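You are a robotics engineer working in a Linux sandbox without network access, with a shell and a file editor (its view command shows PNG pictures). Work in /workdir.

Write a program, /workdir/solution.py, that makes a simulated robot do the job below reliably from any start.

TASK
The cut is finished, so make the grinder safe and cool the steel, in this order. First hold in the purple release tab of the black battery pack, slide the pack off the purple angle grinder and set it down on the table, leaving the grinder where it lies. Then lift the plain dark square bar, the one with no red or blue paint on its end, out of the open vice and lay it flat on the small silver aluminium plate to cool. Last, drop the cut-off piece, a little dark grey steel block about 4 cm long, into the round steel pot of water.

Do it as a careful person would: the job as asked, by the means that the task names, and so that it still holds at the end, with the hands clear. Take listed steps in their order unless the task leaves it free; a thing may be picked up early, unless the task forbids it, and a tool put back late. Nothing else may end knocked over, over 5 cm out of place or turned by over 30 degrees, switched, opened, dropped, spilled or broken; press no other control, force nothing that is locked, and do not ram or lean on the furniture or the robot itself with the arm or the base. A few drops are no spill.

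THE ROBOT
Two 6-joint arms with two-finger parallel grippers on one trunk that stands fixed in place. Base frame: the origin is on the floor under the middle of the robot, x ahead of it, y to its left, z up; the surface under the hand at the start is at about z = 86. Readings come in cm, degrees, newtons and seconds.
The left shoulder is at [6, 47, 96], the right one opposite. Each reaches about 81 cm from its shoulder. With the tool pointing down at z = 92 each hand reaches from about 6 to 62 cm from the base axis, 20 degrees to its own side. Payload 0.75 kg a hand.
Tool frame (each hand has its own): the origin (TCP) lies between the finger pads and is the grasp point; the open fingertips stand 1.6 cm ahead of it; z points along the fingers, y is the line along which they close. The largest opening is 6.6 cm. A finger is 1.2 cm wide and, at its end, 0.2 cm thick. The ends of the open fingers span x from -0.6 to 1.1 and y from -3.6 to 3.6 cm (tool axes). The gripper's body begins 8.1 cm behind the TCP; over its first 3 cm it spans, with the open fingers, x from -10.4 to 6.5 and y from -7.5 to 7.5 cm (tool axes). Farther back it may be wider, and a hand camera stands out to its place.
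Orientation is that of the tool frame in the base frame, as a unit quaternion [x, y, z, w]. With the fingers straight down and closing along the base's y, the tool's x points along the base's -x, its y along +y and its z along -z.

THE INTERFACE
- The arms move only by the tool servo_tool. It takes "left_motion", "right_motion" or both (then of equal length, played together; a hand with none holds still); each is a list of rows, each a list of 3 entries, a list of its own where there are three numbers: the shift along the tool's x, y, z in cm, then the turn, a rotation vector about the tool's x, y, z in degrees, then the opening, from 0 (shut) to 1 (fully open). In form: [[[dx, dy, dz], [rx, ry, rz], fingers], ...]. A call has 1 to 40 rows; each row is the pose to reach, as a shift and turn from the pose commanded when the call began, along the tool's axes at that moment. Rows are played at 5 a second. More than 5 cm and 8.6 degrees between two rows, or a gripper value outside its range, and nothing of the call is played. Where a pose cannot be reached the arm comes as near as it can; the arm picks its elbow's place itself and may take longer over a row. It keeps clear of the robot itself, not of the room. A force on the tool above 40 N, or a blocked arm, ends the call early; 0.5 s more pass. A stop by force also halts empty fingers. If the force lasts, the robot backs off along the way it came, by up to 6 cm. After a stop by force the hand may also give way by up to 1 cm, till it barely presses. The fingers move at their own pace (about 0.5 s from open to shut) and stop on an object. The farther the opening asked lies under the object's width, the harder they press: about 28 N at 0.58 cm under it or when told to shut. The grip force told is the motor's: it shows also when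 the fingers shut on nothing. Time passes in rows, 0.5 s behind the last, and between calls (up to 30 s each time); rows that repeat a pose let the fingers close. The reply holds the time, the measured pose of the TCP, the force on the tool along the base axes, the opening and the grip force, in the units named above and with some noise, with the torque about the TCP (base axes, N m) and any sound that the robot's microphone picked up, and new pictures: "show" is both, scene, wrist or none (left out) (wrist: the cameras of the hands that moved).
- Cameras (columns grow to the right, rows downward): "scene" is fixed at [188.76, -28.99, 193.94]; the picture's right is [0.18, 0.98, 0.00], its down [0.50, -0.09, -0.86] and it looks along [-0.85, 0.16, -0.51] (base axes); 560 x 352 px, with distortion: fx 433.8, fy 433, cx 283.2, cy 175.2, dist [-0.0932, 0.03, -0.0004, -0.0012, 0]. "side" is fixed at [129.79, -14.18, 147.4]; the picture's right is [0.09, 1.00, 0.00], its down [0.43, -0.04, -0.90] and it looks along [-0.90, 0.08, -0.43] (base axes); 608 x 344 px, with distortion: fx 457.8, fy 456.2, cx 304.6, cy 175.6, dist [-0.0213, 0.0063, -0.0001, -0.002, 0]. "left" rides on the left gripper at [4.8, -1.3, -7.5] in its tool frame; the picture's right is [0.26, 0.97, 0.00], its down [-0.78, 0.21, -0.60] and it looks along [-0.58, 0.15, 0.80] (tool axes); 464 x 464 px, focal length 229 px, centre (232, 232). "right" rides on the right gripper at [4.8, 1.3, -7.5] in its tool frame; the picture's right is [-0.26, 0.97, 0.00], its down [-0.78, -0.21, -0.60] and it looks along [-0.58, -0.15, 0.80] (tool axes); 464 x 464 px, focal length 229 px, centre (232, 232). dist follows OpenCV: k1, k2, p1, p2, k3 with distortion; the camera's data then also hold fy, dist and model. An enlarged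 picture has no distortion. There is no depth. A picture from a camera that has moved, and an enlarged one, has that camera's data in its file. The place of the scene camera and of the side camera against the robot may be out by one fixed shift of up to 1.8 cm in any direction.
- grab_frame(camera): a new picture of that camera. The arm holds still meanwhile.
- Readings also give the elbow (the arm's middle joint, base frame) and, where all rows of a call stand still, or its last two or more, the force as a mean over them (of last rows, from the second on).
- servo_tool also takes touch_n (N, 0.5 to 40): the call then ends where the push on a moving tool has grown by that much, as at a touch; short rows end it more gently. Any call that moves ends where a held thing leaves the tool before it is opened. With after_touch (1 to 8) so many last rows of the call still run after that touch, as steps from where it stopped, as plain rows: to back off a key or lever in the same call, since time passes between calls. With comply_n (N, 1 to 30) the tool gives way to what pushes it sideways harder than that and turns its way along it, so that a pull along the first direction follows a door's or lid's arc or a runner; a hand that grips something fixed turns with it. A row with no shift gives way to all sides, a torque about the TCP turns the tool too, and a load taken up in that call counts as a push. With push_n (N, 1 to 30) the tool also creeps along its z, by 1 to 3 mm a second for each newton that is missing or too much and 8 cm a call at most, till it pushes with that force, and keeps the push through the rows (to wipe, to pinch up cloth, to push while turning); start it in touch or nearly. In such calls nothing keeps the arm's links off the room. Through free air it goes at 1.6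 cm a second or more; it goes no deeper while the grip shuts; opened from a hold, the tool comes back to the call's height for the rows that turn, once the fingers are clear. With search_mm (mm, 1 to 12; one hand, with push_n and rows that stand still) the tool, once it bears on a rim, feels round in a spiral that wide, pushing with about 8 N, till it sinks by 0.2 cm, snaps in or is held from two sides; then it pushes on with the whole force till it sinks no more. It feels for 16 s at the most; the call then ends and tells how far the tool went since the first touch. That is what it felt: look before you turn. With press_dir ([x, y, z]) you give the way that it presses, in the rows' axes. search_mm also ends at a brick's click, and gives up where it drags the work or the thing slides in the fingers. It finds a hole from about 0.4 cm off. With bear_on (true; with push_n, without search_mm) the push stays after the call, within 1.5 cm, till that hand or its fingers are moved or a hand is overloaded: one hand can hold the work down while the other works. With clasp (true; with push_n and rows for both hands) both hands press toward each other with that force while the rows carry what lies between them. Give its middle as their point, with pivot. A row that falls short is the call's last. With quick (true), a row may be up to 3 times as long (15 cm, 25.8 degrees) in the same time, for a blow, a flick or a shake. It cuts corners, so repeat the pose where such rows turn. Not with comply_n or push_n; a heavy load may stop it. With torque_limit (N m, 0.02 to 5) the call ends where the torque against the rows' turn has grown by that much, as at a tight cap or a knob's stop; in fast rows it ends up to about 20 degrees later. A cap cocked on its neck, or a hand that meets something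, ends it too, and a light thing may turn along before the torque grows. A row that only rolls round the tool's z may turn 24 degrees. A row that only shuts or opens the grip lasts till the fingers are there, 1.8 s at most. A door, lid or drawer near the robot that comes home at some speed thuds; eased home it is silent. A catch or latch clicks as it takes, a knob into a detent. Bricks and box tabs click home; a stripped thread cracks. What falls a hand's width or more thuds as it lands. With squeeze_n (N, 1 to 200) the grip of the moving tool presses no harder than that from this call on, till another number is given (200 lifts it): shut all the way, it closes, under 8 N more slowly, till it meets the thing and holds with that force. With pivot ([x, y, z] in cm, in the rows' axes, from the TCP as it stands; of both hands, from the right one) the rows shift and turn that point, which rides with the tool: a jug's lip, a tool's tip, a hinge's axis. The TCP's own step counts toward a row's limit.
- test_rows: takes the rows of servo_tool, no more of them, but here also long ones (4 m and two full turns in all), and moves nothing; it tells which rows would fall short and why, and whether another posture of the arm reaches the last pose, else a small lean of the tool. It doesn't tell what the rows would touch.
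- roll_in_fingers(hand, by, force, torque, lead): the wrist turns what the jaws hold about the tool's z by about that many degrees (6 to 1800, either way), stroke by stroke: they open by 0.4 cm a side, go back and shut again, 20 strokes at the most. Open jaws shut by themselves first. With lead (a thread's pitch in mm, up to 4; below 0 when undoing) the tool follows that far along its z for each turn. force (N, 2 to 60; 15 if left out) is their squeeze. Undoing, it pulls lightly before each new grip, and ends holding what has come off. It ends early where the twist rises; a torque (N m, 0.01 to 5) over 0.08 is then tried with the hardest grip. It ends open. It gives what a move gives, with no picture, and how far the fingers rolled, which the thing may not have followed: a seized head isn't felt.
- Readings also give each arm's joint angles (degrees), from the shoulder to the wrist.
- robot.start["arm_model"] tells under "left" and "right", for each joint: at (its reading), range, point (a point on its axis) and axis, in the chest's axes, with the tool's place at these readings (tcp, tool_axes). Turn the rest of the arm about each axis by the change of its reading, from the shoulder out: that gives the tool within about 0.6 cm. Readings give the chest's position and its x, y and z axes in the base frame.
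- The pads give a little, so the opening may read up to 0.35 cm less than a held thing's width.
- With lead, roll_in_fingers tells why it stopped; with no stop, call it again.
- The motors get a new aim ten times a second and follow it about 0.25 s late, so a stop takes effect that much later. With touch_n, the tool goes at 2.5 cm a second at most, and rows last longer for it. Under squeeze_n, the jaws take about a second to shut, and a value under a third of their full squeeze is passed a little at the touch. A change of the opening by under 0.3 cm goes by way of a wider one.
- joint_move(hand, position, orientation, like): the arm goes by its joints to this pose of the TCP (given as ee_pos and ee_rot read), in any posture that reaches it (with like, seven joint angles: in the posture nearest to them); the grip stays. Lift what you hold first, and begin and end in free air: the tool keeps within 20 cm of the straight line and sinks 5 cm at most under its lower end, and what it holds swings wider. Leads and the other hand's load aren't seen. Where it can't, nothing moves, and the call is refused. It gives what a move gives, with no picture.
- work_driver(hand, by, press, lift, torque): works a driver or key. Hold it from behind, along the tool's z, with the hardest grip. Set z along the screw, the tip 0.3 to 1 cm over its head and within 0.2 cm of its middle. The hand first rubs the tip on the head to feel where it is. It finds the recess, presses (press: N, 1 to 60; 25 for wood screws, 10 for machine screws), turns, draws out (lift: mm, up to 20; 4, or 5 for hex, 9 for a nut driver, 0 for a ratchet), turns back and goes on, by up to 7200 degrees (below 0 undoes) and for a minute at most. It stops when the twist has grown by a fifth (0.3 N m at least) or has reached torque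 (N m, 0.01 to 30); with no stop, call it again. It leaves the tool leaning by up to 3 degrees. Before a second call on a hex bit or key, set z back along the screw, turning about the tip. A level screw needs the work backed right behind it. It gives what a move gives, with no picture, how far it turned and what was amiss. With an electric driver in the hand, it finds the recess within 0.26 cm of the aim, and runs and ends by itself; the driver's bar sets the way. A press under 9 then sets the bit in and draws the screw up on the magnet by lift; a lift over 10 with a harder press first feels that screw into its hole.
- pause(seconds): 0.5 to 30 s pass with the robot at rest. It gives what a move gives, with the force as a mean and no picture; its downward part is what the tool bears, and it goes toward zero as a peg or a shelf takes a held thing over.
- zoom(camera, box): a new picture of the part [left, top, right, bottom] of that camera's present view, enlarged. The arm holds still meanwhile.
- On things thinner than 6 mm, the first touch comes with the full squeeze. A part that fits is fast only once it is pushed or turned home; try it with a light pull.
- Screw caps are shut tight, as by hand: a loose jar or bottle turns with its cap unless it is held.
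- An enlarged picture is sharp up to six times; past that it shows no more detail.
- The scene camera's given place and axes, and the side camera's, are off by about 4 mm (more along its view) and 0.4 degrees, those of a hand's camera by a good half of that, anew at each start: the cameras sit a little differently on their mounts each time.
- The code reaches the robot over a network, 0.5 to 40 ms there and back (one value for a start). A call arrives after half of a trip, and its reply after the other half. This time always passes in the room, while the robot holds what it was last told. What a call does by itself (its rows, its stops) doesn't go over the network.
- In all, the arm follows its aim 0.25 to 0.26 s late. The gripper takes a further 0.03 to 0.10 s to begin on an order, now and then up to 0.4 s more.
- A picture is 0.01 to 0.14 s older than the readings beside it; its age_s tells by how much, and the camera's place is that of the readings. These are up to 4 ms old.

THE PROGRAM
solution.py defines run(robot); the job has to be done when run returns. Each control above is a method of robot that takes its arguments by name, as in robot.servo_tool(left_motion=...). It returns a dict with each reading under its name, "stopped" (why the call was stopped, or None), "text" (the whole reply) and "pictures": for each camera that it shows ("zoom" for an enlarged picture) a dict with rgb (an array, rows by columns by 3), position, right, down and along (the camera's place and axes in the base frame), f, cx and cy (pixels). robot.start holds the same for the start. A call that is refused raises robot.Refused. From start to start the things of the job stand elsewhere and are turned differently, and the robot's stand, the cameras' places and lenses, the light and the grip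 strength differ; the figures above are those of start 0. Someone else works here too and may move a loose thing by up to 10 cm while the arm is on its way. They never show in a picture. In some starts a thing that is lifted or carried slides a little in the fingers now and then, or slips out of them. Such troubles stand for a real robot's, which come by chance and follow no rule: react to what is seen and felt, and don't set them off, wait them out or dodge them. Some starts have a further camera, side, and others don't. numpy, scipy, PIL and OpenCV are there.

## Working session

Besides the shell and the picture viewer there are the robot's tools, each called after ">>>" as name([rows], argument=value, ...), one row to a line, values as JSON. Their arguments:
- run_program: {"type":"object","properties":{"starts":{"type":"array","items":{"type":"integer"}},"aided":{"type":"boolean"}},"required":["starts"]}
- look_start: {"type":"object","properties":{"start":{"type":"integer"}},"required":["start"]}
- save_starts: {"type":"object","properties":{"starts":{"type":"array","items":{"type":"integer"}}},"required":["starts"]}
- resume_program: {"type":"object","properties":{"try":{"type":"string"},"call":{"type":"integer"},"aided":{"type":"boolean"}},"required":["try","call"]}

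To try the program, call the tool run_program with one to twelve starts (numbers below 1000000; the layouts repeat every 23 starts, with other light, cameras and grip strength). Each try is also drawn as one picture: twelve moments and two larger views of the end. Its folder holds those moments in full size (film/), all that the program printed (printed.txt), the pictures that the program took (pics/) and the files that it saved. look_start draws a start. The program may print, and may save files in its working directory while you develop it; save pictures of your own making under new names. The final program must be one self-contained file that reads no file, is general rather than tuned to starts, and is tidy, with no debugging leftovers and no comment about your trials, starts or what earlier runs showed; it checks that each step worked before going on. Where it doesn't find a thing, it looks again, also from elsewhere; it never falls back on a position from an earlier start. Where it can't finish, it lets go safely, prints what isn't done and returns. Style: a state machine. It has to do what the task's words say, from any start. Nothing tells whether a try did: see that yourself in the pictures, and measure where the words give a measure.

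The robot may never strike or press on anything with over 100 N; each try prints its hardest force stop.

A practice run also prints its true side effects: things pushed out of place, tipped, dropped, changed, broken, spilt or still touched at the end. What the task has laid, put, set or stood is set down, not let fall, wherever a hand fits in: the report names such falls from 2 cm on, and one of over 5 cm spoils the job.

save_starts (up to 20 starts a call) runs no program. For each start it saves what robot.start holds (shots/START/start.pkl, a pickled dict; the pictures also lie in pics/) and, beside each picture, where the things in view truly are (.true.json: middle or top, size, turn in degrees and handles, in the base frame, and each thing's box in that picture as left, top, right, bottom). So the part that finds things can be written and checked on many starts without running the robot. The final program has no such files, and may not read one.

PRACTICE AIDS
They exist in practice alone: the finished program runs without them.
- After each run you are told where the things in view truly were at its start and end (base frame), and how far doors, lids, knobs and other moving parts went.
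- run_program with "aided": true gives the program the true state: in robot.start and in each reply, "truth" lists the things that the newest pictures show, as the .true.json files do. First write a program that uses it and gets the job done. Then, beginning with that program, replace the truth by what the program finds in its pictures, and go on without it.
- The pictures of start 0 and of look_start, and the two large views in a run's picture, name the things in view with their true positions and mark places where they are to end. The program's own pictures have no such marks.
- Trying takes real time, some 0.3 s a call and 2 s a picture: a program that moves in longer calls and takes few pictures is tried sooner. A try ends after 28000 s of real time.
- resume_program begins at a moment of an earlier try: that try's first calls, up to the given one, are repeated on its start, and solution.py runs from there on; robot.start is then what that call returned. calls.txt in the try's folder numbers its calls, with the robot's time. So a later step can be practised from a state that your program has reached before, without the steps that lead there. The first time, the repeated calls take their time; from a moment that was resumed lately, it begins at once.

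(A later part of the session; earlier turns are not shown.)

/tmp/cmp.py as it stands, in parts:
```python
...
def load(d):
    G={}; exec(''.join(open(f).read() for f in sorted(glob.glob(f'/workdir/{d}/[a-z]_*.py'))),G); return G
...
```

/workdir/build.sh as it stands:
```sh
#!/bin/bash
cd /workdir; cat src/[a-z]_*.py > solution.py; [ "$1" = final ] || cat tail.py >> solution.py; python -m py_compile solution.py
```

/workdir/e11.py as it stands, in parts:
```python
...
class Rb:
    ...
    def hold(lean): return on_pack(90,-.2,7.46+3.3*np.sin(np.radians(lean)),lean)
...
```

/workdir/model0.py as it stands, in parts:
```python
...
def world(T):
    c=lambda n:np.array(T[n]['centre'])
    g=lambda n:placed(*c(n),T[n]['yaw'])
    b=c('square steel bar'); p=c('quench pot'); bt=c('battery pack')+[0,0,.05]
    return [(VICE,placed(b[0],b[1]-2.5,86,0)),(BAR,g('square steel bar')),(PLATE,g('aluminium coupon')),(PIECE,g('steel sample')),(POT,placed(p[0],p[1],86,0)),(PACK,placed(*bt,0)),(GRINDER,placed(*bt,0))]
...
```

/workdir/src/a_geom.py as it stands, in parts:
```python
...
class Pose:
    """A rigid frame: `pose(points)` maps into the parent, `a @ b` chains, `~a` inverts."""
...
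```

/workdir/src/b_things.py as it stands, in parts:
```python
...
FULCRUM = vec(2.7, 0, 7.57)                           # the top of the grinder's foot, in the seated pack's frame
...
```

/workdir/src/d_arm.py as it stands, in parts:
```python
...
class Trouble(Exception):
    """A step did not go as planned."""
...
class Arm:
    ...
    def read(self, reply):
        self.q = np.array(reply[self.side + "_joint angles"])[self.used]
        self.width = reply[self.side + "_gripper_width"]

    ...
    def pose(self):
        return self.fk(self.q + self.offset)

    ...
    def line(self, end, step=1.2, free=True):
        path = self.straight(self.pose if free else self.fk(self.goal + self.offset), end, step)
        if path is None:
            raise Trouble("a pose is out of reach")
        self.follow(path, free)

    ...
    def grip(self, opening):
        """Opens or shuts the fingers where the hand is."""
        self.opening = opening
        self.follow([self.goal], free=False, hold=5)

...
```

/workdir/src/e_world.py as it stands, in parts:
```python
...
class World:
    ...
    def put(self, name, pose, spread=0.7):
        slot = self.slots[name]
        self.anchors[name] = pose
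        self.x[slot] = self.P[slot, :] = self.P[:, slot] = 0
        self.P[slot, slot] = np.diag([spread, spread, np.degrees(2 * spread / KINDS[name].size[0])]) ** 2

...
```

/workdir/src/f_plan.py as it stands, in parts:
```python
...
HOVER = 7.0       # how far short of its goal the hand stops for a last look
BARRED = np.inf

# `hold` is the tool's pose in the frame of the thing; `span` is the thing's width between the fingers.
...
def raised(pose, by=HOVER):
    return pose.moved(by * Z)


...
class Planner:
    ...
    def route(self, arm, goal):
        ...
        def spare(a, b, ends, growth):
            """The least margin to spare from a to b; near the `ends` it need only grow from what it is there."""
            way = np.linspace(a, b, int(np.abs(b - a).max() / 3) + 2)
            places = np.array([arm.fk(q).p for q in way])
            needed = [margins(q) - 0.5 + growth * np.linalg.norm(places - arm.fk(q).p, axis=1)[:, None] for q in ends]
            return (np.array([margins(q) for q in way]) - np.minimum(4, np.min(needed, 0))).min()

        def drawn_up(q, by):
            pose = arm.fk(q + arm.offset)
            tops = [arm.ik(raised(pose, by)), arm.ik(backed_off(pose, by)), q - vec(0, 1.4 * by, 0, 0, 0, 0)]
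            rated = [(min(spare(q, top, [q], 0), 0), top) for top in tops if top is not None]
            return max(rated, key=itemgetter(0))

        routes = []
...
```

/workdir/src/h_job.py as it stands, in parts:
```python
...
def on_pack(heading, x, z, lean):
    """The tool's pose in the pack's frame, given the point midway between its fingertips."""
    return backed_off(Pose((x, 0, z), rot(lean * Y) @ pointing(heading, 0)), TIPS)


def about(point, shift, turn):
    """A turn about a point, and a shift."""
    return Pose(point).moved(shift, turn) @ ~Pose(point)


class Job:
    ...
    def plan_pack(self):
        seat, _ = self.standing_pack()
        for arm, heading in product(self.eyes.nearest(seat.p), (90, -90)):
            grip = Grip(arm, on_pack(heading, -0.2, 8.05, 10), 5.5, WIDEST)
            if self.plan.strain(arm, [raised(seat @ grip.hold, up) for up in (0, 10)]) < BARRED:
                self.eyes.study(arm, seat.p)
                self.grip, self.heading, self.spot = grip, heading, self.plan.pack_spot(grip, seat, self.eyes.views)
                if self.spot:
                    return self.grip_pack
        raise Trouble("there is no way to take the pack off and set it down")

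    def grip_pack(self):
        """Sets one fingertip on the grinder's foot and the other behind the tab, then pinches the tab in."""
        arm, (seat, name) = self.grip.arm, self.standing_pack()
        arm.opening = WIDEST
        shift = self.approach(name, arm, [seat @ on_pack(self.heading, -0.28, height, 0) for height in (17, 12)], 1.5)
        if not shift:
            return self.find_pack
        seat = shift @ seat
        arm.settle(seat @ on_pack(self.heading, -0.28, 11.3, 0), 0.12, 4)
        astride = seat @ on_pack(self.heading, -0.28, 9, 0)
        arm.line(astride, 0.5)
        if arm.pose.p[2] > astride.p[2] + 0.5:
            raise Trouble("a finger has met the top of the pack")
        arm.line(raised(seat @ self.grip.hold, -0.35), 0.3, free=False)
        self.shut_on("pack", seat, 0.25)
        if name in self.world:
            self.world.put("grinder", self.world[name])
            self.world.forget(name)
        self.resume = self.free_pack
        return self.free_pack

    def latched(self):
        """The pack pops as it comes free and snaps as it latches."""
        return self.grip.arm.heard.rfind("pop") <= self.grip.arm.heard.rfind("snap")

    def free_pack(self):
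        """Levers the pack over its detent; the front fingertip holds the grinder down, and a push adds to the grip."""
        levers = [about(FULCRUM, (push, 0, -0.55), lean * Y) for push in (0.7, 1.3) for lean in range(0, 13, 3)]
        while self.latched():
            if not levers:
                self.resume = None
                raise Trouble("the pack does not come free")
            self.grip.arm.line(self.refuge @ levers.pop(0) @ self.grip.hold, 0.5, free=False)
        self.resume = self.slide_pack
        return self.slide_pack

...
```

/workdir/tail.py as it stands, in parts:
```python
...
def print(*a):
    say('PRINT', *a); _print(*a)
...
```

```bash
cd /workdir && cat src/g_look.py && cat hook5.py tail.py res.py brief.py tr.py
```

```text
# ---------------------------------------------------------------- looking for things

class Lookout:
    """Takes pictures, moves the hands to where they see well, and keeps the world up to date."""

    STRAY = 13.0      # how far round its last place a thing is sought first

    def __init__(self, robot, world, plan):
        self.robot, self.world, self.plan = robot, world, plan
        self.arms = list(world.arms.values())
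        self.fixed = [camera for camera in ("scene", "side") if camera in robot.start["pictures"]]
        self.middle = np.mean([arm.shoulder for arm in self.arms], 0) * (1, 1, 0) + vec(43, 0, TABLE)
        self.active = None
        self.views = []

    # ---- moving about

    def park(self, arm):
        pose = Pose(arm.shoulder + vec(24, 0, 22), DOWN)
        if np.linalg.norm(arm.pose.p - pose.p) > 5:
            arm.swing(self.plan.route(arm, arm.ik(pose)))

    def go(self, arm, pose):
        """Takes one hand to a pose in free air, with the other out of its way."""
        for other in self.arms:
            if other is not arm:
                self.park(other)
        self.active, goal = arm, arm.ik(pose)
        if goal is None:
            raise Trouble("a pose is out of reach")
        arm.swing(self.plan.route(arm, goal))

    def nearest(self, point):
        """The arms, the handier for that point first."""
        return sorted(self.arms, key=lambda arm: np.linalg.norm(arm.shoulder - point) - 15 * (arm is self.active))

    def visit(self, target, arms, used, steepness=0.6):
        """Looks at a point from a new side, with the first of the arms that can; False if none can."""
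        for arm in arms:
            pose = self.plan.vantage(arm, target, used, steepness)
            if pose:
                used.append(pose)
                self.go(arm, pose)
                self.look(arm, target)
                return True
        return False

    # ---- pictures

    def enlarged(self, camera, point, half):
        """A fixed camera's view of `half` centimetres to either side of a point."""
        picture = self.robot.start["pictures"][camera]
        x, y, depth = np.array([picture["right"], picture["down"], picture["along"]]) @ (point - picture["position"])
        size = vec(*picture["rgb"].shape[1::-1])
        reach = size * min(half * picture["f"] / depth / size[0], 0.5)
        centre = np.clip(picture["f"] * vec(x, y) / depth + (picture["cx"], picture["cy"]), reach, size - reach)
        reply = self.robot.zoom(camera=camera, box=[int(edge) for edge in (*(centre - reach), *(centre + reach))])
        return View(camera, reply["pictures"]["zoom"])

    def doubted(self, views, share):
        """The things that are well within these views, but less borne out than that share of their proof."""
        return [name for name, (found, amount) in self.world.support(views, list(self.world.anchors)).items()
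                if found < share * KINDS[name].proof and amount > 4 * KINDS[name].size[0]]

    def take_in(self, views):
        """Learns from new views. A thing that seems nudged is let loose; one that seems gone is sought again."""
        world, self.views = self.world, views
        for view in views:
            world.admit(view)
        for name in self.doubted([view for view in views if view.camera in self.fixed], 1.0):
            world.put(name, world[name], 1.0)
        for view in views:
            world.absorb(view, list(world.anchors))
        for name in self.doubted(views, 0.5):
            self.sees(name)

    def around(self, point):
        return [self.enlarged(camera, point, 25) for camera in self.fixed]

    def look(self, arm, point=None):
        """Takes in the hand camera's picture, and the fixed cameras' views round a point if one is given."""
        views = [] if point is None else self.around(point)
        self.take_in(views + [View(arm.side, self.robot.grab_frame(camera=arm.side)["pictures"][arm.side])])

    def overview(self):
        self.take_in([self.enlarged(camera, self.middle + y * Y, 36) for camera in self.fixed for y in (-25, 25)])

    # ---- finding

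    def adopt(self, name, leads, views):
        """Believes the best lead of a search, if the views bear it out."""
        rate, pose = leads[0]
        if rate > KINDS[name].proof:
            self.world.put(name, pose, 1.5)
            for view in views:
                self.world.absorb(view, [name])
        return rate > KINDS[name].proof

    def leads(self, name, views, near=None):
        """Likely places of a thing, near a point or anywhere, as (rate, pose), best first."""
        leads = []
        for rank, found in enumerate(self.searches(name, views, near)):
            leads += [(rate - self.world.suspicion(views, name, pose) - 0.02 * rank, pose) for rate, pose in found]
            if any(rate > KINDS[name].proof + 0.15 for rate, _ in leads):
                break
        return sorted(leads, key=lambda lead: -lead[0])

    def searches(self, name, views, near):
        """Seeks a thing in each way that it may lie, the likeliest first."""
        world = self.world
        for bed, rest in BEDS.get(name, [(None, UPRIGHT)]):
            search = partial(world.search, name, bed, rest, views)
            if bed is None:
                yield search(self.middle, vec(26, 54)) if near is None else search(near, self.STRAY)
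            elif bed in world:
                seat = world[bed] @ SEATS.get(bed, Pose())
                if near is None or np.linalg.norm((seat.p - near)[:2]) < self.STRAY + 5:
                    rate, pose = search(seat.p, 6, yaw=seat.yaw, swing=20 if bed in SEATS else 180)[0]
                    yield [(max(rate, world.share(views, name, pose)) if name == "pack" else rate, pose)]
        if name == "bar" and near is not None and len({view.camera for view in views}) > 1:
            yield [self.leaning(name, views, near)]

    def leaning(self, name, views, near):
        """The likeliest place of a bar that leans on something with one end on the table."""
        def sloped(slope, *where, **turned):
            rest = Pose(KINDS[name].size[0] / 2 * abs(np.sin(np.radians(slope))) * Z, rot(slope * Y))
            rate, pose = self.world.search(name, None, rest, views, *where, **turned)[0]
            return rate, slope, pose

        best = max(sloped(slope, near, self.STRAY) for slope in range(-60, 61, 8))
        for step in (4, 2, 1):
            _, slope, pose = best
            best = max(best, *(sloped(slope + by, pose.p, 2, yaw=pose.yaw, swing=8) for by in (-step, step)))
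        return best[0], best[2]

    def firm(self, name, wary=True):
        """Whether the latest views plainly show a thing where it is thought to be and, if `wary`, no look-alike."""
        if name not in self.world:
            return False
        case = self.views, name, self.world[name]
        return self.world.share(*case) - (self.world.suspicion(*case) if wary else 0) > KINDS[name].proof + 0.1

    def sees(self, name, near=None):
        """Whether the latest views show a thing where it was, or else near there."""
        near = self.world[name].p if near is None else near
        return self.firm(name) or self.adopt(name, self.leads(name, self.views, near), self.views)

    def sees_in_pot(self):
        """Whether something lies in the pot; two looks must agree, as a glint on the water can deceive one."""
        used, maps = [], []
        while len(maps) < 3 and self.visit(self.world["pot"].p, self.nearest(self.world["pot"].p), used, 0.97):
            maps.append(self.world.pot_floor(self.views[-1]))
            if (np.array(maps) > 0.08).sum(0).max() > 1:
                return True
        return False

    def survey(self, large, small):
        """Places the things from the fixed cameras; the large ones in one camera, which brings the other into line."""
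        self.overview()
        first = [view for view in self.views if view.camera == self.fixed[0]]
        for name in large:
            self.adopt(name, self.leads(name, first), first)
        for view in self.views[len(first):]:
            self.world.absorb(view, list(self.world.anchors))
        for name in large + small:
            if name not in self.world:
                self.adopt(name, self.leads(name, self.views), self.views)
        self.views = []

    def guesses(self, name):
        """Where to look for a thing: its last place, then what the fixed cameras suggest, then all over the table."""
        place = self.world.last_place(name)
        for _ in range(2):
            if place is not None:
                yield from [place] * 3
            self.overview()
            yield from (pose.p for _, pose in self.leads(name, self.views)[:3])
            yield from (self.middle + (x, y, 0) for y in (0, 20, -20, 40, -40) for x in (-10, 10))

    def find(self, name, looks=None):
        """Looks from one place after another, or from so many at most, until a thing is plainly seen."""
        if name in self.world and not self.firm(name):
            self.take_in(self.around(self.world[name].p))
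        if self.firm(name):
            return
        used = []
        for guess in islice(self.guesses(name), looks):
            for _ in range(2):
                if not (self.visit(guess, self.nearest(guess), used) and self.sees(name, guess)):
                    break
                if self.firm(name):
                    return
                guess = self.world[name].p
            self.world.forget(name)
        raise Lost(f"the {name} is nowhere to be seen")

    def study(self, arm, point):
        """Looks at a point from several sides until the arm knows where its hand truly is; True if that took a look."""
        used = [arm.pose] * (arm is self.active)
        known = len(used)
        for _ in range(3):
            if arm is not self.active or self.world.doubt(arm) > 0.55:
                self.visit(point, [arm], used)
        return len(used) > known


# dev: lowest squeeze at which each way of levering frees the pack
class Done(BaseException): pass
class _Rb:
    def __init__(s, r): s.r = r; s.S = 200
    def servo_tool(s, **k): s.last = s.r.servo_tool(squeeze_n=s.S, **k); return s.last
def _grip(s):
    arm, (seat, name) = s.grip.arm, s.standing_pack(); arm.opening = WIDEST; hd = s.heading
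    shift = s.approach(name, arm, [seat @ on_pack(hd, -0.28, height, 0) for height in (17, 12)], 1.5)
    if not shift: return s.find_pack
    seat0 = shift @ seat; spy = arm.robot; rb = arm.robot = _Rb(spy); res = open('res.txt', 'w')
    def truth():
        s.robot.grab_frame(camera=arm.side); return _T['battery pack']
    t0 = truth(); seat = seat0; g0 = _T['angle grinder']['centre'][0]; disc0 = 0
    def trial(lean, press, moves, step=0.5, hold=2):
        arm.opening = WIDEST; arm.settle(seat @ on_pack(hd, -0.28, 9, 0), 0.12, 3)
        H = on_pack(hd, -0.2, 7.48 + 3.3 * np.sin(np.radians(lean)), lean)
        arm.line(raised(seat @ H, -0.35), 0.3, free=False)
        err = arm.pose.p[2] - (seat @ H).p[2]; base = raised(seat, err); log.append(f'e{err:.2f}')
        if press is not None and press > 1.0:
            S, rb.S = rb.S, 5; arm.line(raised(base @ H, -0.1), 0.3, free=False); arm.grip(0); arm.grip(0)
            arm.line(raised(base @ H, -press), 0.3, free=False); log.append(f'F{rb.last["right_contact_force"][2]:.0f}'); rb.S = S
        elif press is not None: arm.line(raised(base @ H, -press), 0.3, free=False)
        g1 = _T['angle grinder']['centre'][0]; arm.heard = ''; arm.grip(0); arm.grip(0); log.append(f'g{rb.last["right_grip_force"]} w{arm.width} t{_T.get("battery release tab", {}).get("now", -1)}')
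        for push, dz, more, *extra in moves:
            roll, yaw = (*extra, 0, 0)[:2]
            end = (seat if press is None else base) @ about(FULCRUM - 0.6 * np.sign(roll) * Y, (push, 0, -dz), (roll, more, yaw)) @ H
            arm.follow(arm.straight(arm.fk(arm.goal + arm.offset), end, step), False, hold)
            tq = rb.last["right_wrist_torque"][1]; tab = _T.get('battery release tab', {}).get('now', -1)
            F = rb.last['right_contact_force']; log.append(f'{tq:.1f}/{F[0]:.0f},{F[1]:.0f},{F[2]:.0f}={np.linalg.norm(F):.0f}/{_T["angle grinder"]["centre"][0] - g1:.1f}')
            if 'pop' in arm.heard or abs(tq) > 3: break
        popped = 'pop' in arm.heard
        here = base.moved(((_T['angle grinder']['centre'][0] - g0 if popped else _T['battery pack']['centre'][0] - t0['centre'][0]) - (seat.p[0] - seat0.p[0])) * X)
        arm.line(here @ about(FULCRUM, (0.5, 0, -0.5), -1.5 * Y) @ H, 0.4, free=False)
        for dz in (0.9, 1.3, 1.8):
            if not s.latched(): arm.line(here @ about(FULCRUM, (0.7, 0, -dz), -3 * Y) @ H, 0.4, free=False)
        if not s.latched(): log.append('UNLATCHED')
        arm.line(raised(Pose(seat0.p + err * Z - 0.2 * X, seat0.R) @ H, -0.2), 0.4, free=False)
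        arm.grip(WIDEST); arm.line(raised(arm.pose, 0.8), 0.5)
        return popped
    for name, args in METHODS.items():
        for S in SQUEEZES:
            rb.S = S; log = []
            try: p = trial(*args)
            except Trouble as t: p = False; log.append(str(t)[:60]); arm.grip(WIDEST); arm.line(raised(arm.pose, 0.8), 0.5)
            t = truth(); seat = about(seat0.p, (np.array(t['centre']) - t0['centre']) * (1, 1, 0), (t['yaw'] - t0['yaw']) * Z) @ seat0
            res.write(' '.join(map(str, (name, S, 'POP' if p else '-', *log, t['centre'], t['tilt']))) + '\n'); res.flush()
            if t['tilt'] > 1 or abs(t['centre'][2] - 92.15) > 0.2 or 'UNLATCHED' in log: raise Done
            if p: break
    raise Done
_grip.__name__ = 'grip_pack'; Job.grip_pack = _grip
def run(robot, f=run):
    try: f(robot)
    except Done: pass
def seq(push, dz, leans=(0, 3, 6, 9, 12)): return [(push, dz, k) for k in leans]


# ======================= development only
import pickle, time, traceback
np.set_printoptions(precision=2, suppress=True, linewidth=220)
_out = open('out.txt', 'w'); _T = {}; _LOG = []; _N = [0]; _t0 = time.time(); _print = print
def say(*a):
    _out.write(' '.join(f'{x:.2f}' if isinstance(x, float) else str(x) for x in a) + '\n'); _out.flush()
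def print(*a):
    say('PRINT', *a); _print(*a)
def _pack(r):
    r = dict(r); r['pictures'] = {k: dict(p, rgb=cv2.imencode('.png', p['rgb'])[1]) for k, p in r.get('pictures', {}).items()}; return r
class _Spy:
    def __init__(s, robot):
        s.r = robot; s.Refused = robot.Refused; s.start = robot.start; _LOG.append(('start', {}, _pack(s.start))); s.note(s.start)
    def note(s, r):
        for t in r.get('truth', []): _T[t['name']] = t
    def __getattr__(s, n):
        def f(**k):
            if time.time() - _t0 > 3000: raise RuntimeError('dev time limit')
            r = getattr(s.r, n)(**k); _LOG.append((n, k, _pack(r))); s.note(r); s.last = r
            if r.get('stopped') or r.get('heard'): say('   !', len(_LOG) - 1, r.get('stopped'), r.get('heard'))
            return r
        return f
def _true(n):
    m = {'bar': 'square steel bar', 'plate': 'aluminium coupon', 'piece': 'steel sample', 'pot': 'quench pot', 'pack': 'battery pack'}
    if n in m and m[n] in _T: t = _T[m[n]]; return placed(*t['centre'], t['yaw'])
    if n.startswith('grinder') and 'cut-off disc' in _T: c = _T['cut-off disc']['centre']; return placed(c[0] - 13.1, c[1], 86, _T.get('angle grinder', {}).get('yaw', 0))
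    if n == 'vice' and 'vice jaw' in _T: c = _T['vice jaw']['centre']; return placed(c[0] - 1.7, c[1], 86, 0)
def _err(n, p):
    t = _true(n)
    return np.r_[p.p[:2], p.yaw] if t is None else np.r_[(p.p - t.p)[:2], wrap(p.yaw - t.yaw, KINDS[n].period or 1e-6)]
def _wrap(cls, name, after):
    f = getattr(cls, name)
    def g(s, *a, **k):
        r = f(s, *a, **k); after(s, r, *a, **k); return r
    g.__name__ = name; setattr(cls, name, g)
def _draw(W, view):
    im = (255 * (view.rgb[..., ::-1] / 255.) ** .7).astype('u1').copy()
    cs, _ = cv2.findContours(view.open, cv2.RETR_LIST, cv2.CHAIN_APPROX_SIMPLE); cv2.drawContours(im, cs, -1, (255, 128, 0), 1)
    for u in view.project(W.marks(view, list(W.anchors), 9).points): cv2.circle(im, tuple(map(int, u * 16)), 10, (0, 255, 255), -1, cv2.LINE_AA, 4)
    cv2.putText(im, f'{_N[0]} {view.camera}', (5, 18), 0, .6, (0, 0, 255), 2); cv2.imwrite(f'o{_N[0]:03d}.jpg', im); _N[0] += 1
def _took(s, r, views):
    for v in views:
        say(f'   view {_N[0]} call {len(_LOG) - 1}', v.camera, ' '.join(f'{n[:5]} {a:.2f}/{b:.0f}' for n, (a, b) in s.world.support([v], list(s.world.anchors)).items()),
            *((s.world.arms[v.camera].offset, s.world.doubt(s.world.arms[v.camera])) if v.camera in s.world.arms else ())); _draw(s.world, v)
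def _moved(s, r, end, *a, **k):
    rp = s.robot.last
    say('      line', len(_LOG) - 1, end.p, 'err', s.pose.p - end.p, rotvec(s.pose.R @ end.R.T), 'F', np.array(rp[s.side + '_contact_force']), 'w', s.width)
_wrap(Lookout, 'take_in', _took)
_wrap(Lookout, 'leads', lambda s, r, n, *a, **k: say('   leads', n, *[f'{x:.2f}{_err(n, p)}' for x, p in r[:1] + [e for e in r if np.linalg.norm(e[1].p - r[0][1].p) > 2.5][:2]]))
_wrap(Lookout, 'sees', lambda s, r, n, *a, **k: say('   sees', n, r, *((float(s.world.share(s.views, n, s.world[n])), _err(n, s.world[n])) if n in s.world else ())))
_wrap(Lookout, 'go', lambda s, r, arm, p: say('   go', arm.side, p.p, 'z', p.R[:, 2], 'q', arm.q.round(), 'err', arm.pose.p - p.p))
_wrap(Arm, 'line', _moved)
_wrap(Arm, 'grip', lambda s, r, o: say('      grip', o, s.width))
_wrap(Planner, 'route', lambda s, r, arm, g: len(r) > 1 and say('   raised', arm.fk(r[0]).p - arm.fk(arm.q).p, arm.fk(r[1]).p - arm.fk(g).p))
_wrap(Planner, 'stick_grip', lambda s, r, *a: say('   grip', r and (r.arm.side, r.hold.p, r.hold.R[:, 2], r.hold.R[:, 0], r.opening)))
_wrap(Lookout, 'firm', lambda s, r, n, **k: n in s.world and s.views and say('   firm', n, r, float(s.world.share(s.views, n, s.world[n])), float(s.world.suspicion(s.views, n, s.world[n])), _err(n, s.world[n])))
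_wrap(Job, 'let_go', lambda s, r, *a: say('   let go'))
_wrap(Job, 'check_load', lambda s, r: say('   held', [(n[:8], _T[n]['centre'], _T[n]['tilt']) for n in ('battery pack', 'square steel bar', 'steel sample') if n in _T and s.grip.arm.load[0] in n.replace('sample', 'piece')]))
_wrap(World, 'pot_floor', lambda s, r, v: say('   pot floor', float(r.max())))
def _state(n):
    f = getattr(Job, n)
    def g(s):
        say(f'== {n} call {len(_LOG) - 1} t {time.time() - _t0:.0f}'); return f(s)
    g.__name__ = n; setattr(Job, n, g)
for _n in [n for n in vars(Job) if n.split('_')[0] in ('survey', 'find', 'grip', 'plan', 'free', 'slide', 'set', 'lay', 'drop', 'recover', 'give', 'finish', 'check') and n not in ('check_load', 'set_down')]: _state(_n)
def run(robot):
    try: Job(_Spy(robot)).run()
    except Exception: say(traceback.format_exc()); _print(traceback.format_exc()[-600:])
    say(f'END t {time.time() - _t0:.0f}'); pickle.dump(_LOG, open('log.pkl', 'wb'))
import glob,sys
tab={}
for d in sorted(glob.glob(f'/workdir/runs/{sys.argv[1]}*/res.txt')):
    r={}; g=0
    for l in open(d):
        w=l.split(); gs=[float(x[1:]) for x in w if x[0]=='g']; g=max([g]+gs)
        r[w[0]]=f"{gs[0]:.0f}@{sum('/' in x for x in w)}" if w[2]=='POP' else f'>{gs[0]:.0f}' if gs else '?'
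    tab[d.split('/')[-2][9:]]=r
names=list(dict.fromkeys(n for r in tab.values() for n in r))
print(' '*12+''.join(f'{k:>7}' for k in tab))
for n in names: print(f'{n:12}'+''.join(f'{r.get(n,""):>7}' for r in tab.values()))
import sys,glob,re
for a in sys.argv[1:]:
  for d in sorted(glob.glob(f'/workdir/runs/{a}*')):
    L=open(d+'/out.txt').read().split('\n'); o=[]; F=0
    for l in L:
        if l.startswith('=='): o.append(l.split()[1]+':'+l.split()[3])
        elif l.startswith(('PRINT','END','Trace')) or 'Error' in l: o.append('['+l[:130]+']')
        elif l.startswith('   !'): o.append('('+re.sub(r'stopped in row \d+ \(\w+ hand\): | None','',l[5:])[:70]+')')
        m=re.search(r' F \[([^\]]*)\]',l)
        if m: F=max(F,sum(float(x)**2 for x in m.group(1).split())**.5)
    print(d.split('/')[-1],f'F{F:.0f}',' '.join(o))
import pickle,sys,glob
L=pickle.load(open(sorted(glob.glob(f'/workdir/runs/{sys.argv[1]}*'))[0]+'/log.pkl','rb')); last={}
for i,(n,k,r) in enumerate(L):
    for t in r.get('truth',[]):
        if any(w in t['name'] for w in sys.argv[2:]):
            s=(t['centre'],t.get('yaw'),t.get('tilt'))
            if last.get(t['name'])!=s: print(i,n,r.get('clock'),t['name'],*s)
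            last[t['name']]=s
```

```bash
cd /workdir && ls runs/047_start221 runs/047_start221/film | head -60; cat runs/047_start221/printed.txt; cut -c1-220 runs/047_start221/calls.txt | sed -n 40,110p
```

```text
runs/047_start221:
calls.txt
film
film.png
pics
printed.txt
solution.py

runs/047_start221/film:
00_0s.png
01_33s.png
02_52s.png
03_65s.png
04_76s.png
05_104s.png
06_128s.png
07_151s.png
08_171s.png
09_198s.png
10_240s.png
11_259s.png
lay_bar: stopped in row 10 (left hand): the force on the tool passed its limit at 40 N (the readings are from after the stop); the commanded pose is now the measured one
lay_bar: stopped in row 3 (left hand): the force on the tool passed its limit at 40 N (the readings are from after the stop); the commanded pose is now the measured one
lay_bar: stopped in row 3 (left hand): the force on the tool passed its limit at 40 N (the readings are from after the stop); the commanded pose is now the measured one
40 86.6 s servo_tool
41 89.0 s servo_tool
42 89.0 s zoom
43 89.3 s zoom
44 90.4 s zoom
45 90.7 s zoom
46 103.7 s servo_tool
47 109.5 s servo_tool
48 111.9 s servo_tool
49 111.9 s zoom
50 112.1 s zoom
51 112.6 s grab_frame
52 127.6 s servo_tool
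53 129.2 s servo_tool
54 129.2 s grab_frame
55 131.6 s servo_tool
56 131.7 s grab_frame
57 133.3 s servo_tool
58 134.5 s servo_tool
59 136.6 s servo_tool
60 138.6 s servo_tool
61 140.9 s servo_tool
62 142.7 s servo_tool
63 142.7 s zoom
64 142.9 s zoom
65 146.4 s servo_tool
66 146.5 s zoom
67 146.7 s zoom
68 149.0 s servo_tool
69 149.0 s zoom
70 149.2 s zoom
71 151.4 s servo_tool
72 151.4 s zoom
73 151.7 s zoom
74 158.6 s servo_tool
75 161.1 s servo_tool
76 161.2 s zoom
77 161.4 s zoom
78 161.7 s grab_frame
79 164.9 s servo_tool
80 164.9 s zoom
81 165.2 s zoom
82 165.5 s grab_frame
83 168.3 s servo_tool
84 169.4 s servo_tool
85 170.6 s servo_tool
86 171.7 s servo_tool
87 172.9 s servo_tool
88 175.7 s servo_tool
89 178.0 s servo_tool
90 178.1 s zoom
91 178.3 s zoom
92 187.6 s servo_tool
93 190.1 s servo_tool
94 190.2 s grab_frame
95 192.6 s servo_tool
96 192.6 s grab_frame
97 194.3 s servo_tool
98 196.4 s servo_tool
99 198.4 s servo_tool
100 200.7 s servo_tool
101 202.5 s servo_tool
102 202.5 s zoom
103 202.7 s zoom
104 209.9 s servo_tool
105 212.8 s servo_tool
106 212.9 s zoom
107 213.1 s zoom
108 213.4 s grab_frame
109 216.7 s servo_tool
110 216.7 s zoom
```

```bash
cd /workdir && cat replay.py | head -60; for r in 051 052 053 054; do python res.py $r; done
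```

```text
"""replay a logged run against the current src (only as long as the calls agree in kind)"""
import sys,glob,pickle,resource,time,cv2,numpy as np
src=''.join(open(f).read() for f in sorted(glob.glob(sys.argv[3] if len(sys.argv)>3 else '/workdir/src/[a-z]_*.py')))
L=pickle.load(open(sorted(glob.glob(f'/workdir/runs/{sys.argv[1]}*'))[0]+'/log.pkl','rb'))
G={}; exec(compile(src,'sol','exec'),G)
def un(r):
    r=dict(r); r['pictures']={k:dict(p,rgb=cv2.imdecode(p['rgb'],1)) for k,p in r.get('pictures',{}).items()}; return r
class End(BaseException): pass
class R:
    Refused=KeyError; start=un(L[0][2]); i=0
    def __getattr__(s,n):
        def f(**k):
            s.i+=1
            if s.i>int(sys.argv[2]) or s.i>=len(L) or L[s.i][0]!=n: raise End
            return un(L[s.i][2])
        return f
mem=lambda: resource.getrusage(0).ru_maxrss/1024
print('base MB',mem()); t=time.process_time(); r=R(); J=G['Job'](r)
import cProfile,pstats,os
pr=cProfile.Profile() if os.environ.get('PROF') else None
try:
    pr and pr.enable(); J.run()
except End: pass
pr and (pr.disable(),pstats.Stats(pr).sort_stats('tottime').print_stats(18))
print('calls',r.i,'of',len(L),'peak MB',mem(),'cpu',time.process_time()-t)
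for n in J.world.anchors: print(' ',n,J.world[n].p.round(2),round(J.world[n].yaw,1))
print([p['rgb'].shape for p in un(L[1][2])['pictures'].values()])
                 15     16      2    220    221     44
base           30@3   25@3    >21    >21   16@2   17@3
light                  >24    >21    >21   33@3       
l-5                    >25    >21   21@5              
l2                    26@4   21@4                     
l16                    >25    >21                     
fast                  25@2    >21                     
                 16      2    220
l-3             >25    >21    >21
l-1            25@5    >21    >20
l1             25@6   21@6    >21
l3             25@4   21@5    >21
l5             25@4    >21    >21
l7              >25    >21    >21
                 16      2    220
pre            25@1   20@2    >21
prelift         >24    >20    >20
roll+           >26    >21    >21
roll-           >25    >21    >21
heavy          15@3   21@2   20@3
wiggle          >25    >21    >21
yaw            25@3    >21    >21
                  2    220     44
h1.3           16@3   16@4   14@4
h1.3p          16@3   21@3   14@4
h.7            16@3   21@3   12@3
h1.8p          16@3   16@3   17@2
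once           16@2   16@2   14@2
quick          16@2          14@2
```

```bash
cd /workdir && ls runs/047_start221/pics | head -60; tail -12 runs/054_start2/solution.py | head -12; grep -n "METHODS\b" -A8 runs/054_start2/solution.py | sed -n 10,40p; cat runs/054_start220/res.txt | cut -c1-250
```

```text
000_left.json
000_left.png
000_right.json
000_right.png
000_scene.json
000_scene.png
000_side.json
000_side.png
001_zoom.json
001_zoom.png
002_zoom.json
002_zoom.png
003_zoom.json
003_zoom.png
004_zoom.json
004_zoom.png
005_zoom.json
005_zoom.png
007_zoom.json
007_zoom.png
010_zoom.json
010_zoom.png
011_zoom.json
011_zoom.png
012_right.json
012_right.png
015_zoom.json
015_zoom.png
016_zoom.json
016_zoom.png
017_right.json
017_right.png
020_right.json
020_right.png
022_right.json
022_right.png
034_zoom.json
034_zoom.png
035_zoom.json
035_zoom.png
036_right.json
036_right.png
053_zoom.json
053_zoom.png
054_zoom.json
054_zoom.png
055_zoom.json
055_zoom.png
056_zoom.json
056_zoom.png
062_zoom.json
062_zoom.png
063_zoom.json
063_zoom.png
064_left.json
064_left.png
068_left.json
068_left.png
070_left.json
070_left.png
def run(robot, f=run):
    try: f(robot)
    except Done: pass
def seq(push, dz, leans=(0, 3, 6, 9, 12)): return [(push, dz, k) for k in leans]
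SQUEEZES = (14, 18, 200)
def ramp(pushes, dz, leans): return [(p, dz, l) for p, l in zip(pushes, leans)]
METHODS = {'h1.3': (8, 1.0, ramp((1.5, 1.8, 2, 2.2), 1.3, (0, 3, 6, 9))),
  'h1.3p': (8, 1.3, ramp((1.5, 1.8, 2, 2.2), 1.3, (0, 3, 6, 9))),
  'h.7': (8, .7, ramp((1.2, 1.6, 2, 2.4), .7, (0, 3, 6, 9))),
  'h1.8p': (8, 1.6, ramp((1.5, 2, 2.4, 2.8), 1.8, (0, 3, 6, 9))),
  'once': (8, 1.3, [(1.0, 1.3, 0), (2.6, 1.3, 8)], 0.5),
  'quick': (8, 1.3, [(1.0, 1.3, 0), (2.6, 1.3, 8)], 2.0)}
--
1745:METHODS = {'h1.3': (8, 1.0, ramp((1.5, 1.8, 2, 2.2), 1.3, (0, 3, 6, 9))),
1746-  'h1.3p': (8, 1.3, ramp((1.5, 1.8, 2, 2.2), 1.3, (0, 3, 6, 9))),
1747-  'h.7': (8, .7, ramp((1.2, 1.6, 2, 2.4), .7, (0, 3, 6, 9))),
1748-  'h1.8p': (8, 1.6, ramp((1.5, 2, 2.4, 2.8), 1.8, (0, 3, 6, 9))),
1749-  'once': (8, 1.3, [(1.0, 1.3, 0), (2.6, 1.3, 8)], 0.5),
1750-  'quick': (8, 1.3, [(1.0, 1.3, 0), (2.6, 1.3, 8)], 2.0)}
h1.3 14 - e0.47 g11.0 w5.42 t13.6 -0.8/-25,-13,10=30/0.7 -1.4/-24,-12,9=28/1.0 -1.5/-24,-11,8=28/1.2 -1.7/-25,-10,8=28/1.4 [38.5, -20.8, 92.1] 0
h1.3 18 POP e0.42 g16.3 w5.38 t14.0 -0.8/-26,-12,10=31/0.7 -1.6/-24,-12,8=28/1.0 -1.8/-25,-11,8=28/1.2 -0.8/-20,-8,10=24/1.4 [38.7, -20.9, 92.1] 0
h1.3p 14 - e0.39 F24 g12.4 w5.42 t14.0 -1.1/-25,-12,10=30/0.8 -1.2/-22,-8,11=26/1.1 -1.6/-24,-10,10=28/1.4 -1.7/-26,-10,8=29/1.6 [38.7, -20.9, 92.1] 0
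h1.3p 18 - e0.44 F26 g16.6 w5.41 t14.0 -1.2/-25,-12,9=29/0.8 -1.6/-25,-11,9=29/1.1 -1.8/-26,-11,8=30/1.4 -2.0/-27,-11,9=30/1.6 [38.8, -20.9, 92.1] 0
h1.3p 200 POP e0.45 F25 g20.8 w5.41 t14.0 -1.3/-24,-12,9=28/0.7 -1.7/-22,-9,8=25/1.1 -0.7/-21,-10,10=26/1.2 [38.5, -20.9, 92.1] 0
h.7 14 - e0.42 g11.2 w5.47 t12.9 -0.9/-23,-11,3=26/0.3 -1.3/-23,-11,2=26/0.8 -1.4/-23,-10,3=26/1.2 -1.1/-25,-11,3=28/1.7 [38.6, -20.9, 92.1] 0
h.7 18 - e0.44 g16.5 w5.44 t14.0 -1.0/-23,-12,1=26/0.4 -1.5/-24,-10,2=26/0.8 -1.6/-25,-11,1=28/1.3 -1.3/-23,-10,0=25/1.7 [38.7, -20.9, 92.1] 0
h.7 200 POP e0.41 g21.2 w5.41 t14.0 -0.6/-20,-9,7=23/0.5 -1.6/-24,-10,4=26/0.9 -0.6/-23,-11,5=26/0.9 [38.6, -21.0, 92.1] 0
h1.8p 14 - e0.41 F25 g12.7 w5.41 t14.0 -0.8/-26,-14,12=32/0.8 -1.2/-19,-6,14=24/1.3 -1.6/-26,-11,12=30/1.6 -1.2/-24,-9,12=28/2.1 [38.7, -20.8, 92.1] 0
h1.8p 18 POP e0.40 F29 g16.2 w5.43 t14.0 -1.1/-27,-14,14=33/0.8 -1.7/-29,-14,13=34/1.2 -0.8/-26,-14,15=33/1.5 [38.7, -20.9, 92.1] 0
once 14 - e0.46 stopped in row 7 (right hand): the held thing left the tool; [38.7, -20.9, 92.1] 0
once 18 POP e0.43 F25 g16.4 w5.42 t14.0 -1.3/-24,-14,9=29/0.4 -0.7/-27,-12,10=31/1.4 UNLATCHED [37.5, -20.6, 92.2] 2
```

View /workdir/runs/047_start221/film/06_128s.png

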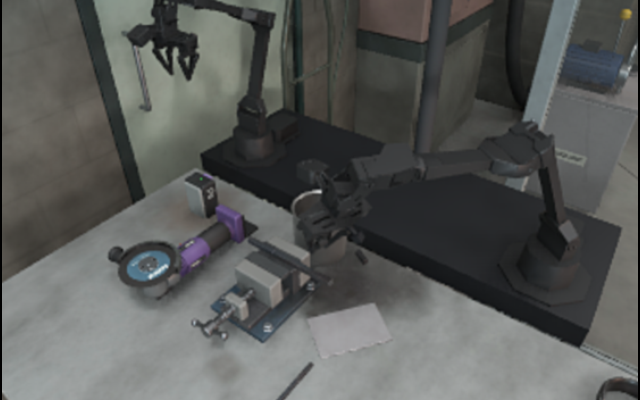

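View /workdir/runs/047_start221/film/07_151s.png

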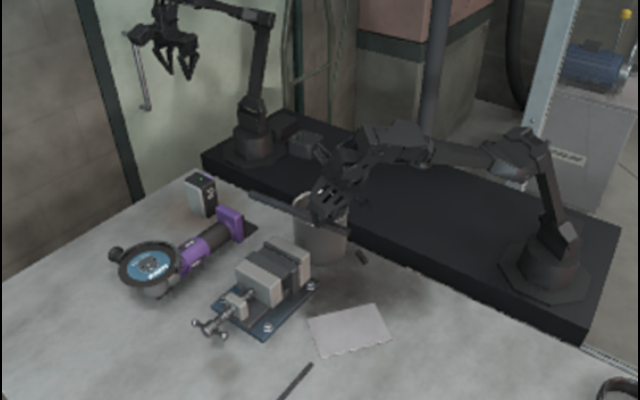

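```bash
cd /workdir && cat > solution.py <<'E'
def run(robot):
    s = robot.start
    print({k: s[k] for k in s if k.startswith('left') or k in ('stopped','clock')})
    r = robot.pause(seconds=1)
    print({k: r[k] for k in r if k.startswith('left')})
    robot.grab_frame(camera='side'); robot.grab_frame(camera='scene'); robot.grab_frame(camera='left')
E
ls runs | grep 221; python - <<'E'
import json,glob
for f in sorted(glob.glob('/workdir/runs/047_start221/pics/*left.json')): 
    j=json.load(open(f)); print(f[-14:], j['position'], j['along'])
E
```

```text
047_start221
048_start221
050_start221
051_start221
/000_left.json [25.34, 45.75, 124.71] [0.5707, 0.1557, -0.8062]
/064_left.json [37.88, 9.44, 121.19] [-0.0084, -0.1668, -0.986]
/068_left.json [46.81, 18.5, 107.08] [0.1559, -0.8541, -0.4963]
/070_left.json [46.62, 16.57, 103.1] [0.1537, -0.8484, -0.5065]
/096_left.json [38.65, 25.83, 100.17] [0.7694, -0.3798, -0.5136]
/100_left.json [38.6, 25.67, 95.19] [0.7632, -0.384, -0.5197]
/114_left.json [33.6, 13.29, 102.45] [-0.1492, 0.0845, -0.9852]
/116_left.json [32.35, 11.27, 99.18] [-0.1459, 0.0826, -0.9859]
/130_left.json [25.7, 2.98, 111.11] [0.7033, -0.2232, -0.6749]
/134_left.json [26.84, 2.37, 105.82] [0.7015, -0.2088, -0.6814]
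/143_left.json [34.69, 2.27, 120.19] [-0.169, 0.2765, -0.946]
/150_left.json [32.1, 2.39, 119.91] [-0.3172, 0.013, -0.9482]
```

>>> resume_program(try="047_start221", call=65)

```text
start 221: the program ran to its end; ended at 148 s after 4 calls; force stops 1, the hardest at 40 N; side effects: square bar is still touched; picture: runs/055_start221/film.png
truly, at the start (base frame, cm): angle grinder middle [52.4, -24.7, 90.8], turned 0.0 degrees; square steel bar middle [47.6, 2.5, 95.1], turned 90.0 degrees; aluminium coupon middle [49.0, 19.1, 86.2], turned -37.0 degrees; steel sample middle [30.0, 9.9, 86.6], turned -120.0 degrees; quench pot middle [33.0, 0.0, 92.5], turned 90.0 degrees; battery release tab middle [35.5, -20.5, 96.2], turned to -0.0 degrees (shut 0.0, open 14.0); battery pack middle [38.3, -20.5, 92.1], turned 0.0 degrees; grinder switch middle [54.6, -23.9, 89.6], slid to 0.0 (shut 0.0, open 1.2); ear defenders middle [40.0, 70.0, 90.1], turned 90.0 degrees; vice jaw middle [54.0, 0.0, 92.5], slid to 3.0 (shut 0.0, open 3.2); cut-off disc middle [65.4, -20.5, 94.3], turned to 0.0 degrees (shut 0.0, open 360.0)
truly, at the end (base frame, cm): angle grinder middle [52.8, -24.6, 90.8], turned 0.0 degrees; square steel bar middle [48.8, 5.1, 105.4], turned 95.0 degrees; aluminium coupon middle [49.0, 19.1, 86.2], turned -37.0 degrees; steel sample middle [30.0, 9.9, 86.6], turned -120.0 degrees; quench pot middle [33.0, 0.0, 92.5], turned 90.0 degrees; vice jaw middle [54.0, 0.0, 92.5], slid to 3.0 (shut 0.0, open 3.2); vice screw handle middle [65.0, 0.0, 91.6], turned to 2700.0 degrees (shut 0.0, open 2880.0); battery release tab middle [36.8, -33.5, 95.3], turned to -0.0 degrees (shut 0.0, open 14.0); thin steel bar middle [70.0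, 18.0, 86.4], turned 180.0 degrees; battery pack middle [39.6, -33.5, 91.2], turned 0.0 degrees; cut-off disc middle [65.8, -20.4, 94.3], turned to -0.0 degrees (shut 0.0, open 360.0); marker pen middle [85.0, 20.0, 86.9], turned 90.0 degrees; wire brush middle [82.0, 29.7, 88.0], turned 90.0 degrees
truly, parts that move: battery release tab turns from 0 (shut) to 14 (open) degrees: -0 at the start, -0 to 14 on the way, -0 at the end; grinder switch slides from 0 (shut) to 12 (open) mm: 0 at the start, 0 to 0 on the way, 0 at the end; vice jaw slides from 0 (shut) to 32 (open) mm: 30 at the start, 30 to 30 on the way, 30 at the end; cut-off disc turns from 0 (shut) to 360 (open) degrees: 0 at the start, 0 to 0 on the way, -0 at the end; vice screw handle turns from 0 (shut) to 2880 (open) degrees: 2700 at the start, 2700 to 2700 on the way, 2700 at the end
{'stopped': 'stopped in row 9 (left hand): the force on the tool passed its limit at 40 N (the readings are from after the stop); the commanded pose is now the measured one', 'clock': 146.1, 'left_ee_pos': [48.38, 10.32, 106.22], 'left_ee_rot': [0.662, 0.726, -0.14, 0.128], 'left_contact_force': [-26.4, 18.8, -16.0], 'left_wrist_torque': [0.02, -0.27, 0.16], 'left_gripper_width': 1.14, 'left_grip_force': 33.3, 'left_joint angles': [34.6, 36.7, 0.0, 37.3, 17.8, 93.1, -47.2], 'left_elbow': [24.86, 33.91, 116.48], "left joints allow a turn about the tool's z of": [120.0, -220.0]}
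{'left_ee_pos': [48.44, 10.27, 106.14], 'left_ee_rot': [0.662, 0.725, -0.14, 0.127], 'left_contact_force': [-25.7, 18.0, -15.2], 'left_mean force': [-26.53, 18.67, -16.3], 'left_wrist_torque': [-0.01, -0.32, 0.18], 'left_gripper_width': 1.14, 'left_grip_force': 32.7, 'left_joint angles': [34.6, 37.0, 0.0, 36.9, 17.9, 93.3, -47.2], 'left_elbow': [24.69, 33.82, 116.29]}
```

```bash
cd /workdir && ./build.sh final && ls runs/055_start221/pics | tail -8; python - <<'E'
import cv2,glob,numpy as np
fs=sorted(glob.glob('/workdir/runs/055_start221/pics/*.png'))[-3:]
ims=[cv2.imread(f) for f in fs]; print(fs)
ims=[cv2.resize(i,None,fx=464/i.shape[0],fy=464/i.shape[0]) for i in ims]
cv2.imwrite('/workdir/v/s221.png',(255*(np.hstack(ims)/255.)**.7).astype('u1'))
E
```

```text
084_side.json
084_side.png
085_scene.json
085_scene.png
086_left.json
086_left.png
['/workdir/runs/055_start221/pics/084_side.png', '/workdir/runs/055_start221/pics/085_scene.png', '/workdir/runs/055_start221/pics/086_left.png']
```

View /workdir/v/s221.png

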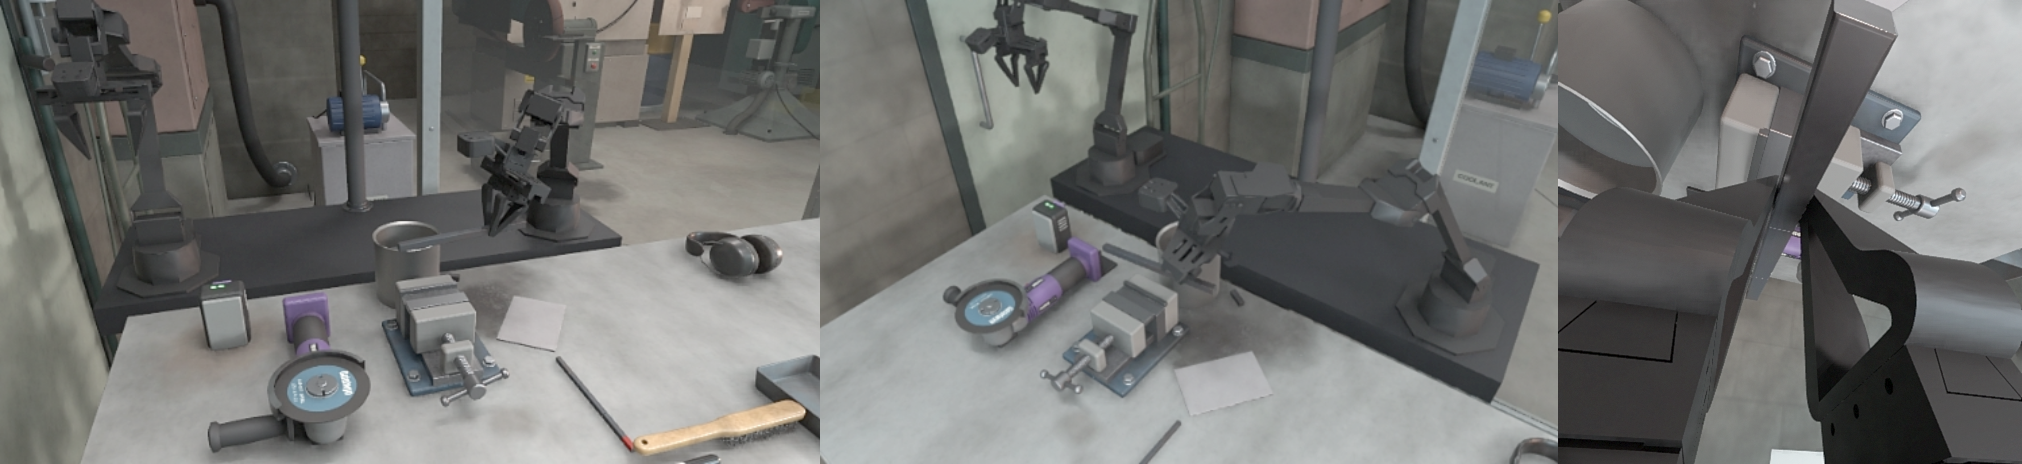

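```bash
cd /workdir && cat > t20.py <<'E'
import pickle,glob,numpy as np
rows=[]
for d in sorted(glob.glob('runs/0[34]*/log.pkl')):
    L=pickle.load(open(d,'rb'))
    for n,k,r in L:
        if n=='servo_tool':
            s='left' if 'left_motion' in k else 'right'
            if r[s+'_ee_pos'][2]>101: rows.append((r[s+'_joint angles'][3],np.linalg.norm(r[s+'_contact_force']),r[s+'_gripper_width']))
A=np.array(rows); print(len(A))
for lo in range(20,130,5):
    m=(A[:,0]>=lo)&(A[:,0]<lo+5)
    if m.any(): print(lo,m.sum(),np.percentile(A[m,1],[50,90,100]).round(1))
E
python t20.py
```

```text
2067
25 1 [11.2 11.2 11.2]
30 9 [22.7 36.9 37.1]
35 14 [15.1 35.4 35.9]
40 22 [28.  35.5 36.2]
45 48 [22.  32.5 35.2]
50 206 [12.9 26.8 33.9]
55 139 [17.5 27.3 32.5]
60 156 [20.  25.8 30.5]
65 318 [17.9 23.7 28.1]
70 242 [18.1 23.2 27.3]
75 211 [17.4 20.8 25.2]
80 258 [16.2 20.3 23.2]
85 323 [14.7 18.5 22.5]
90 58 [16.4 18.5 19.9]
95 38 [14.2 18.7 19.9]
100 11 [ 7.4 16.9 17.2]
105 3 [16.6 16.9 17. ]
110 5 [14.2 15.7 16. ]
115 3 [12.7 16.  16.8]
125 1 [12.8 12.8 12.8]
```

```bash
cd /workdir && cp -r src src_bak_043 && python - <<'E'
import re
def sub(f,a,b):
    s=open(f).read(); assert s.count(a)==1,(f,a,s.count(a)); open(f,'w').write(s.replace(a,b))
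sub('src/f_plan.py','''BARRED = np.inf
''','''BENT = 55.0       # with the elbow straighter than this, the joints' friction reads as a large force on the tool
BARRED = np.inf
''')
sub('src/f_plan.py','''            rated = [(min(spare(q, top, [q], 0), 0), top) for top in tops if top is not None]
            return max(rated, key=itemgetter(0))
''','''            tops = [top for top in tops if top is not None and top[2] >= min(q[2], BENT)]
            return max(((min(spare(q, top, [q], 0), 0), top) for top in tops), key=itemgetter(0))
''')
h='src/h_job.py'
sub(h,'on_pack(heading, -0.2, 8.05, 10)','on_pack(heading, -0.2, 7.95, 8)')
sub(h,'''        arm.line(raised(seat @ self.grip.hold, -0.35), 0.3, free=False)
        self.shut_on''','''        arm.line(raised(seat @ self.grip.hold, -0.35), 0.3, free=False)
        felt = raised(self.grip.hold, (~seat)(arm.pose.p)[2] - self.grip.hold.p[2])
        self.grip = self.grip._replace(hold=felt)
        arm.line(raised(seat @ felt, -0.9), 0.3, free=False)
        self.shut_on''')
sub(h,'''        levers = [about(FULCRUM, (push, 0, -0.55), lean * Y) for push in (0.7, 1.3) for lean in range(0, 13, 3)]
        while self.latched():
            if not levers:
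                self.resume = None
                raise Trouble("the pack does not come free")
            self.grip.arm.line(self.refuge @ levers.pop(0) @ self.grip.hold, 0.5, free=False)
        self.resume = self.slide_pack
''','''        arm, hold = self.grip.arm, self.grip.hold
        for (push, press), lean in product(((0.7, 0.8), (1.5, 1.3)), (0, 3, 6, 9)):
            if self.latched():
                lever = about(FULCRUM, (push * (1 + lean / 20), 0, -press), lean * Y)
                arm.line(self.refuge @ lever @ hold, 0.5, free=False)
        if self.latched():
            self.resume = None
            arm.line(self.refuge @ Pose((-0.3, 0, -0.3)) @ hold, 0.4, free=False)
            raise Trouble("the pack does not come free")
        slid = Pose(((~self.refuge @ arm.pose @ ~hold)(FULCRUM) - FULCRUM) * X)
        self.world.put("grinder", self.world["grinder"] @ slid, 0.4)
        self.refuge, self.resume = self.refuge @ slid, self.slide_pack
''')
E
./build.sh && echo ok
```

```text
ok
```

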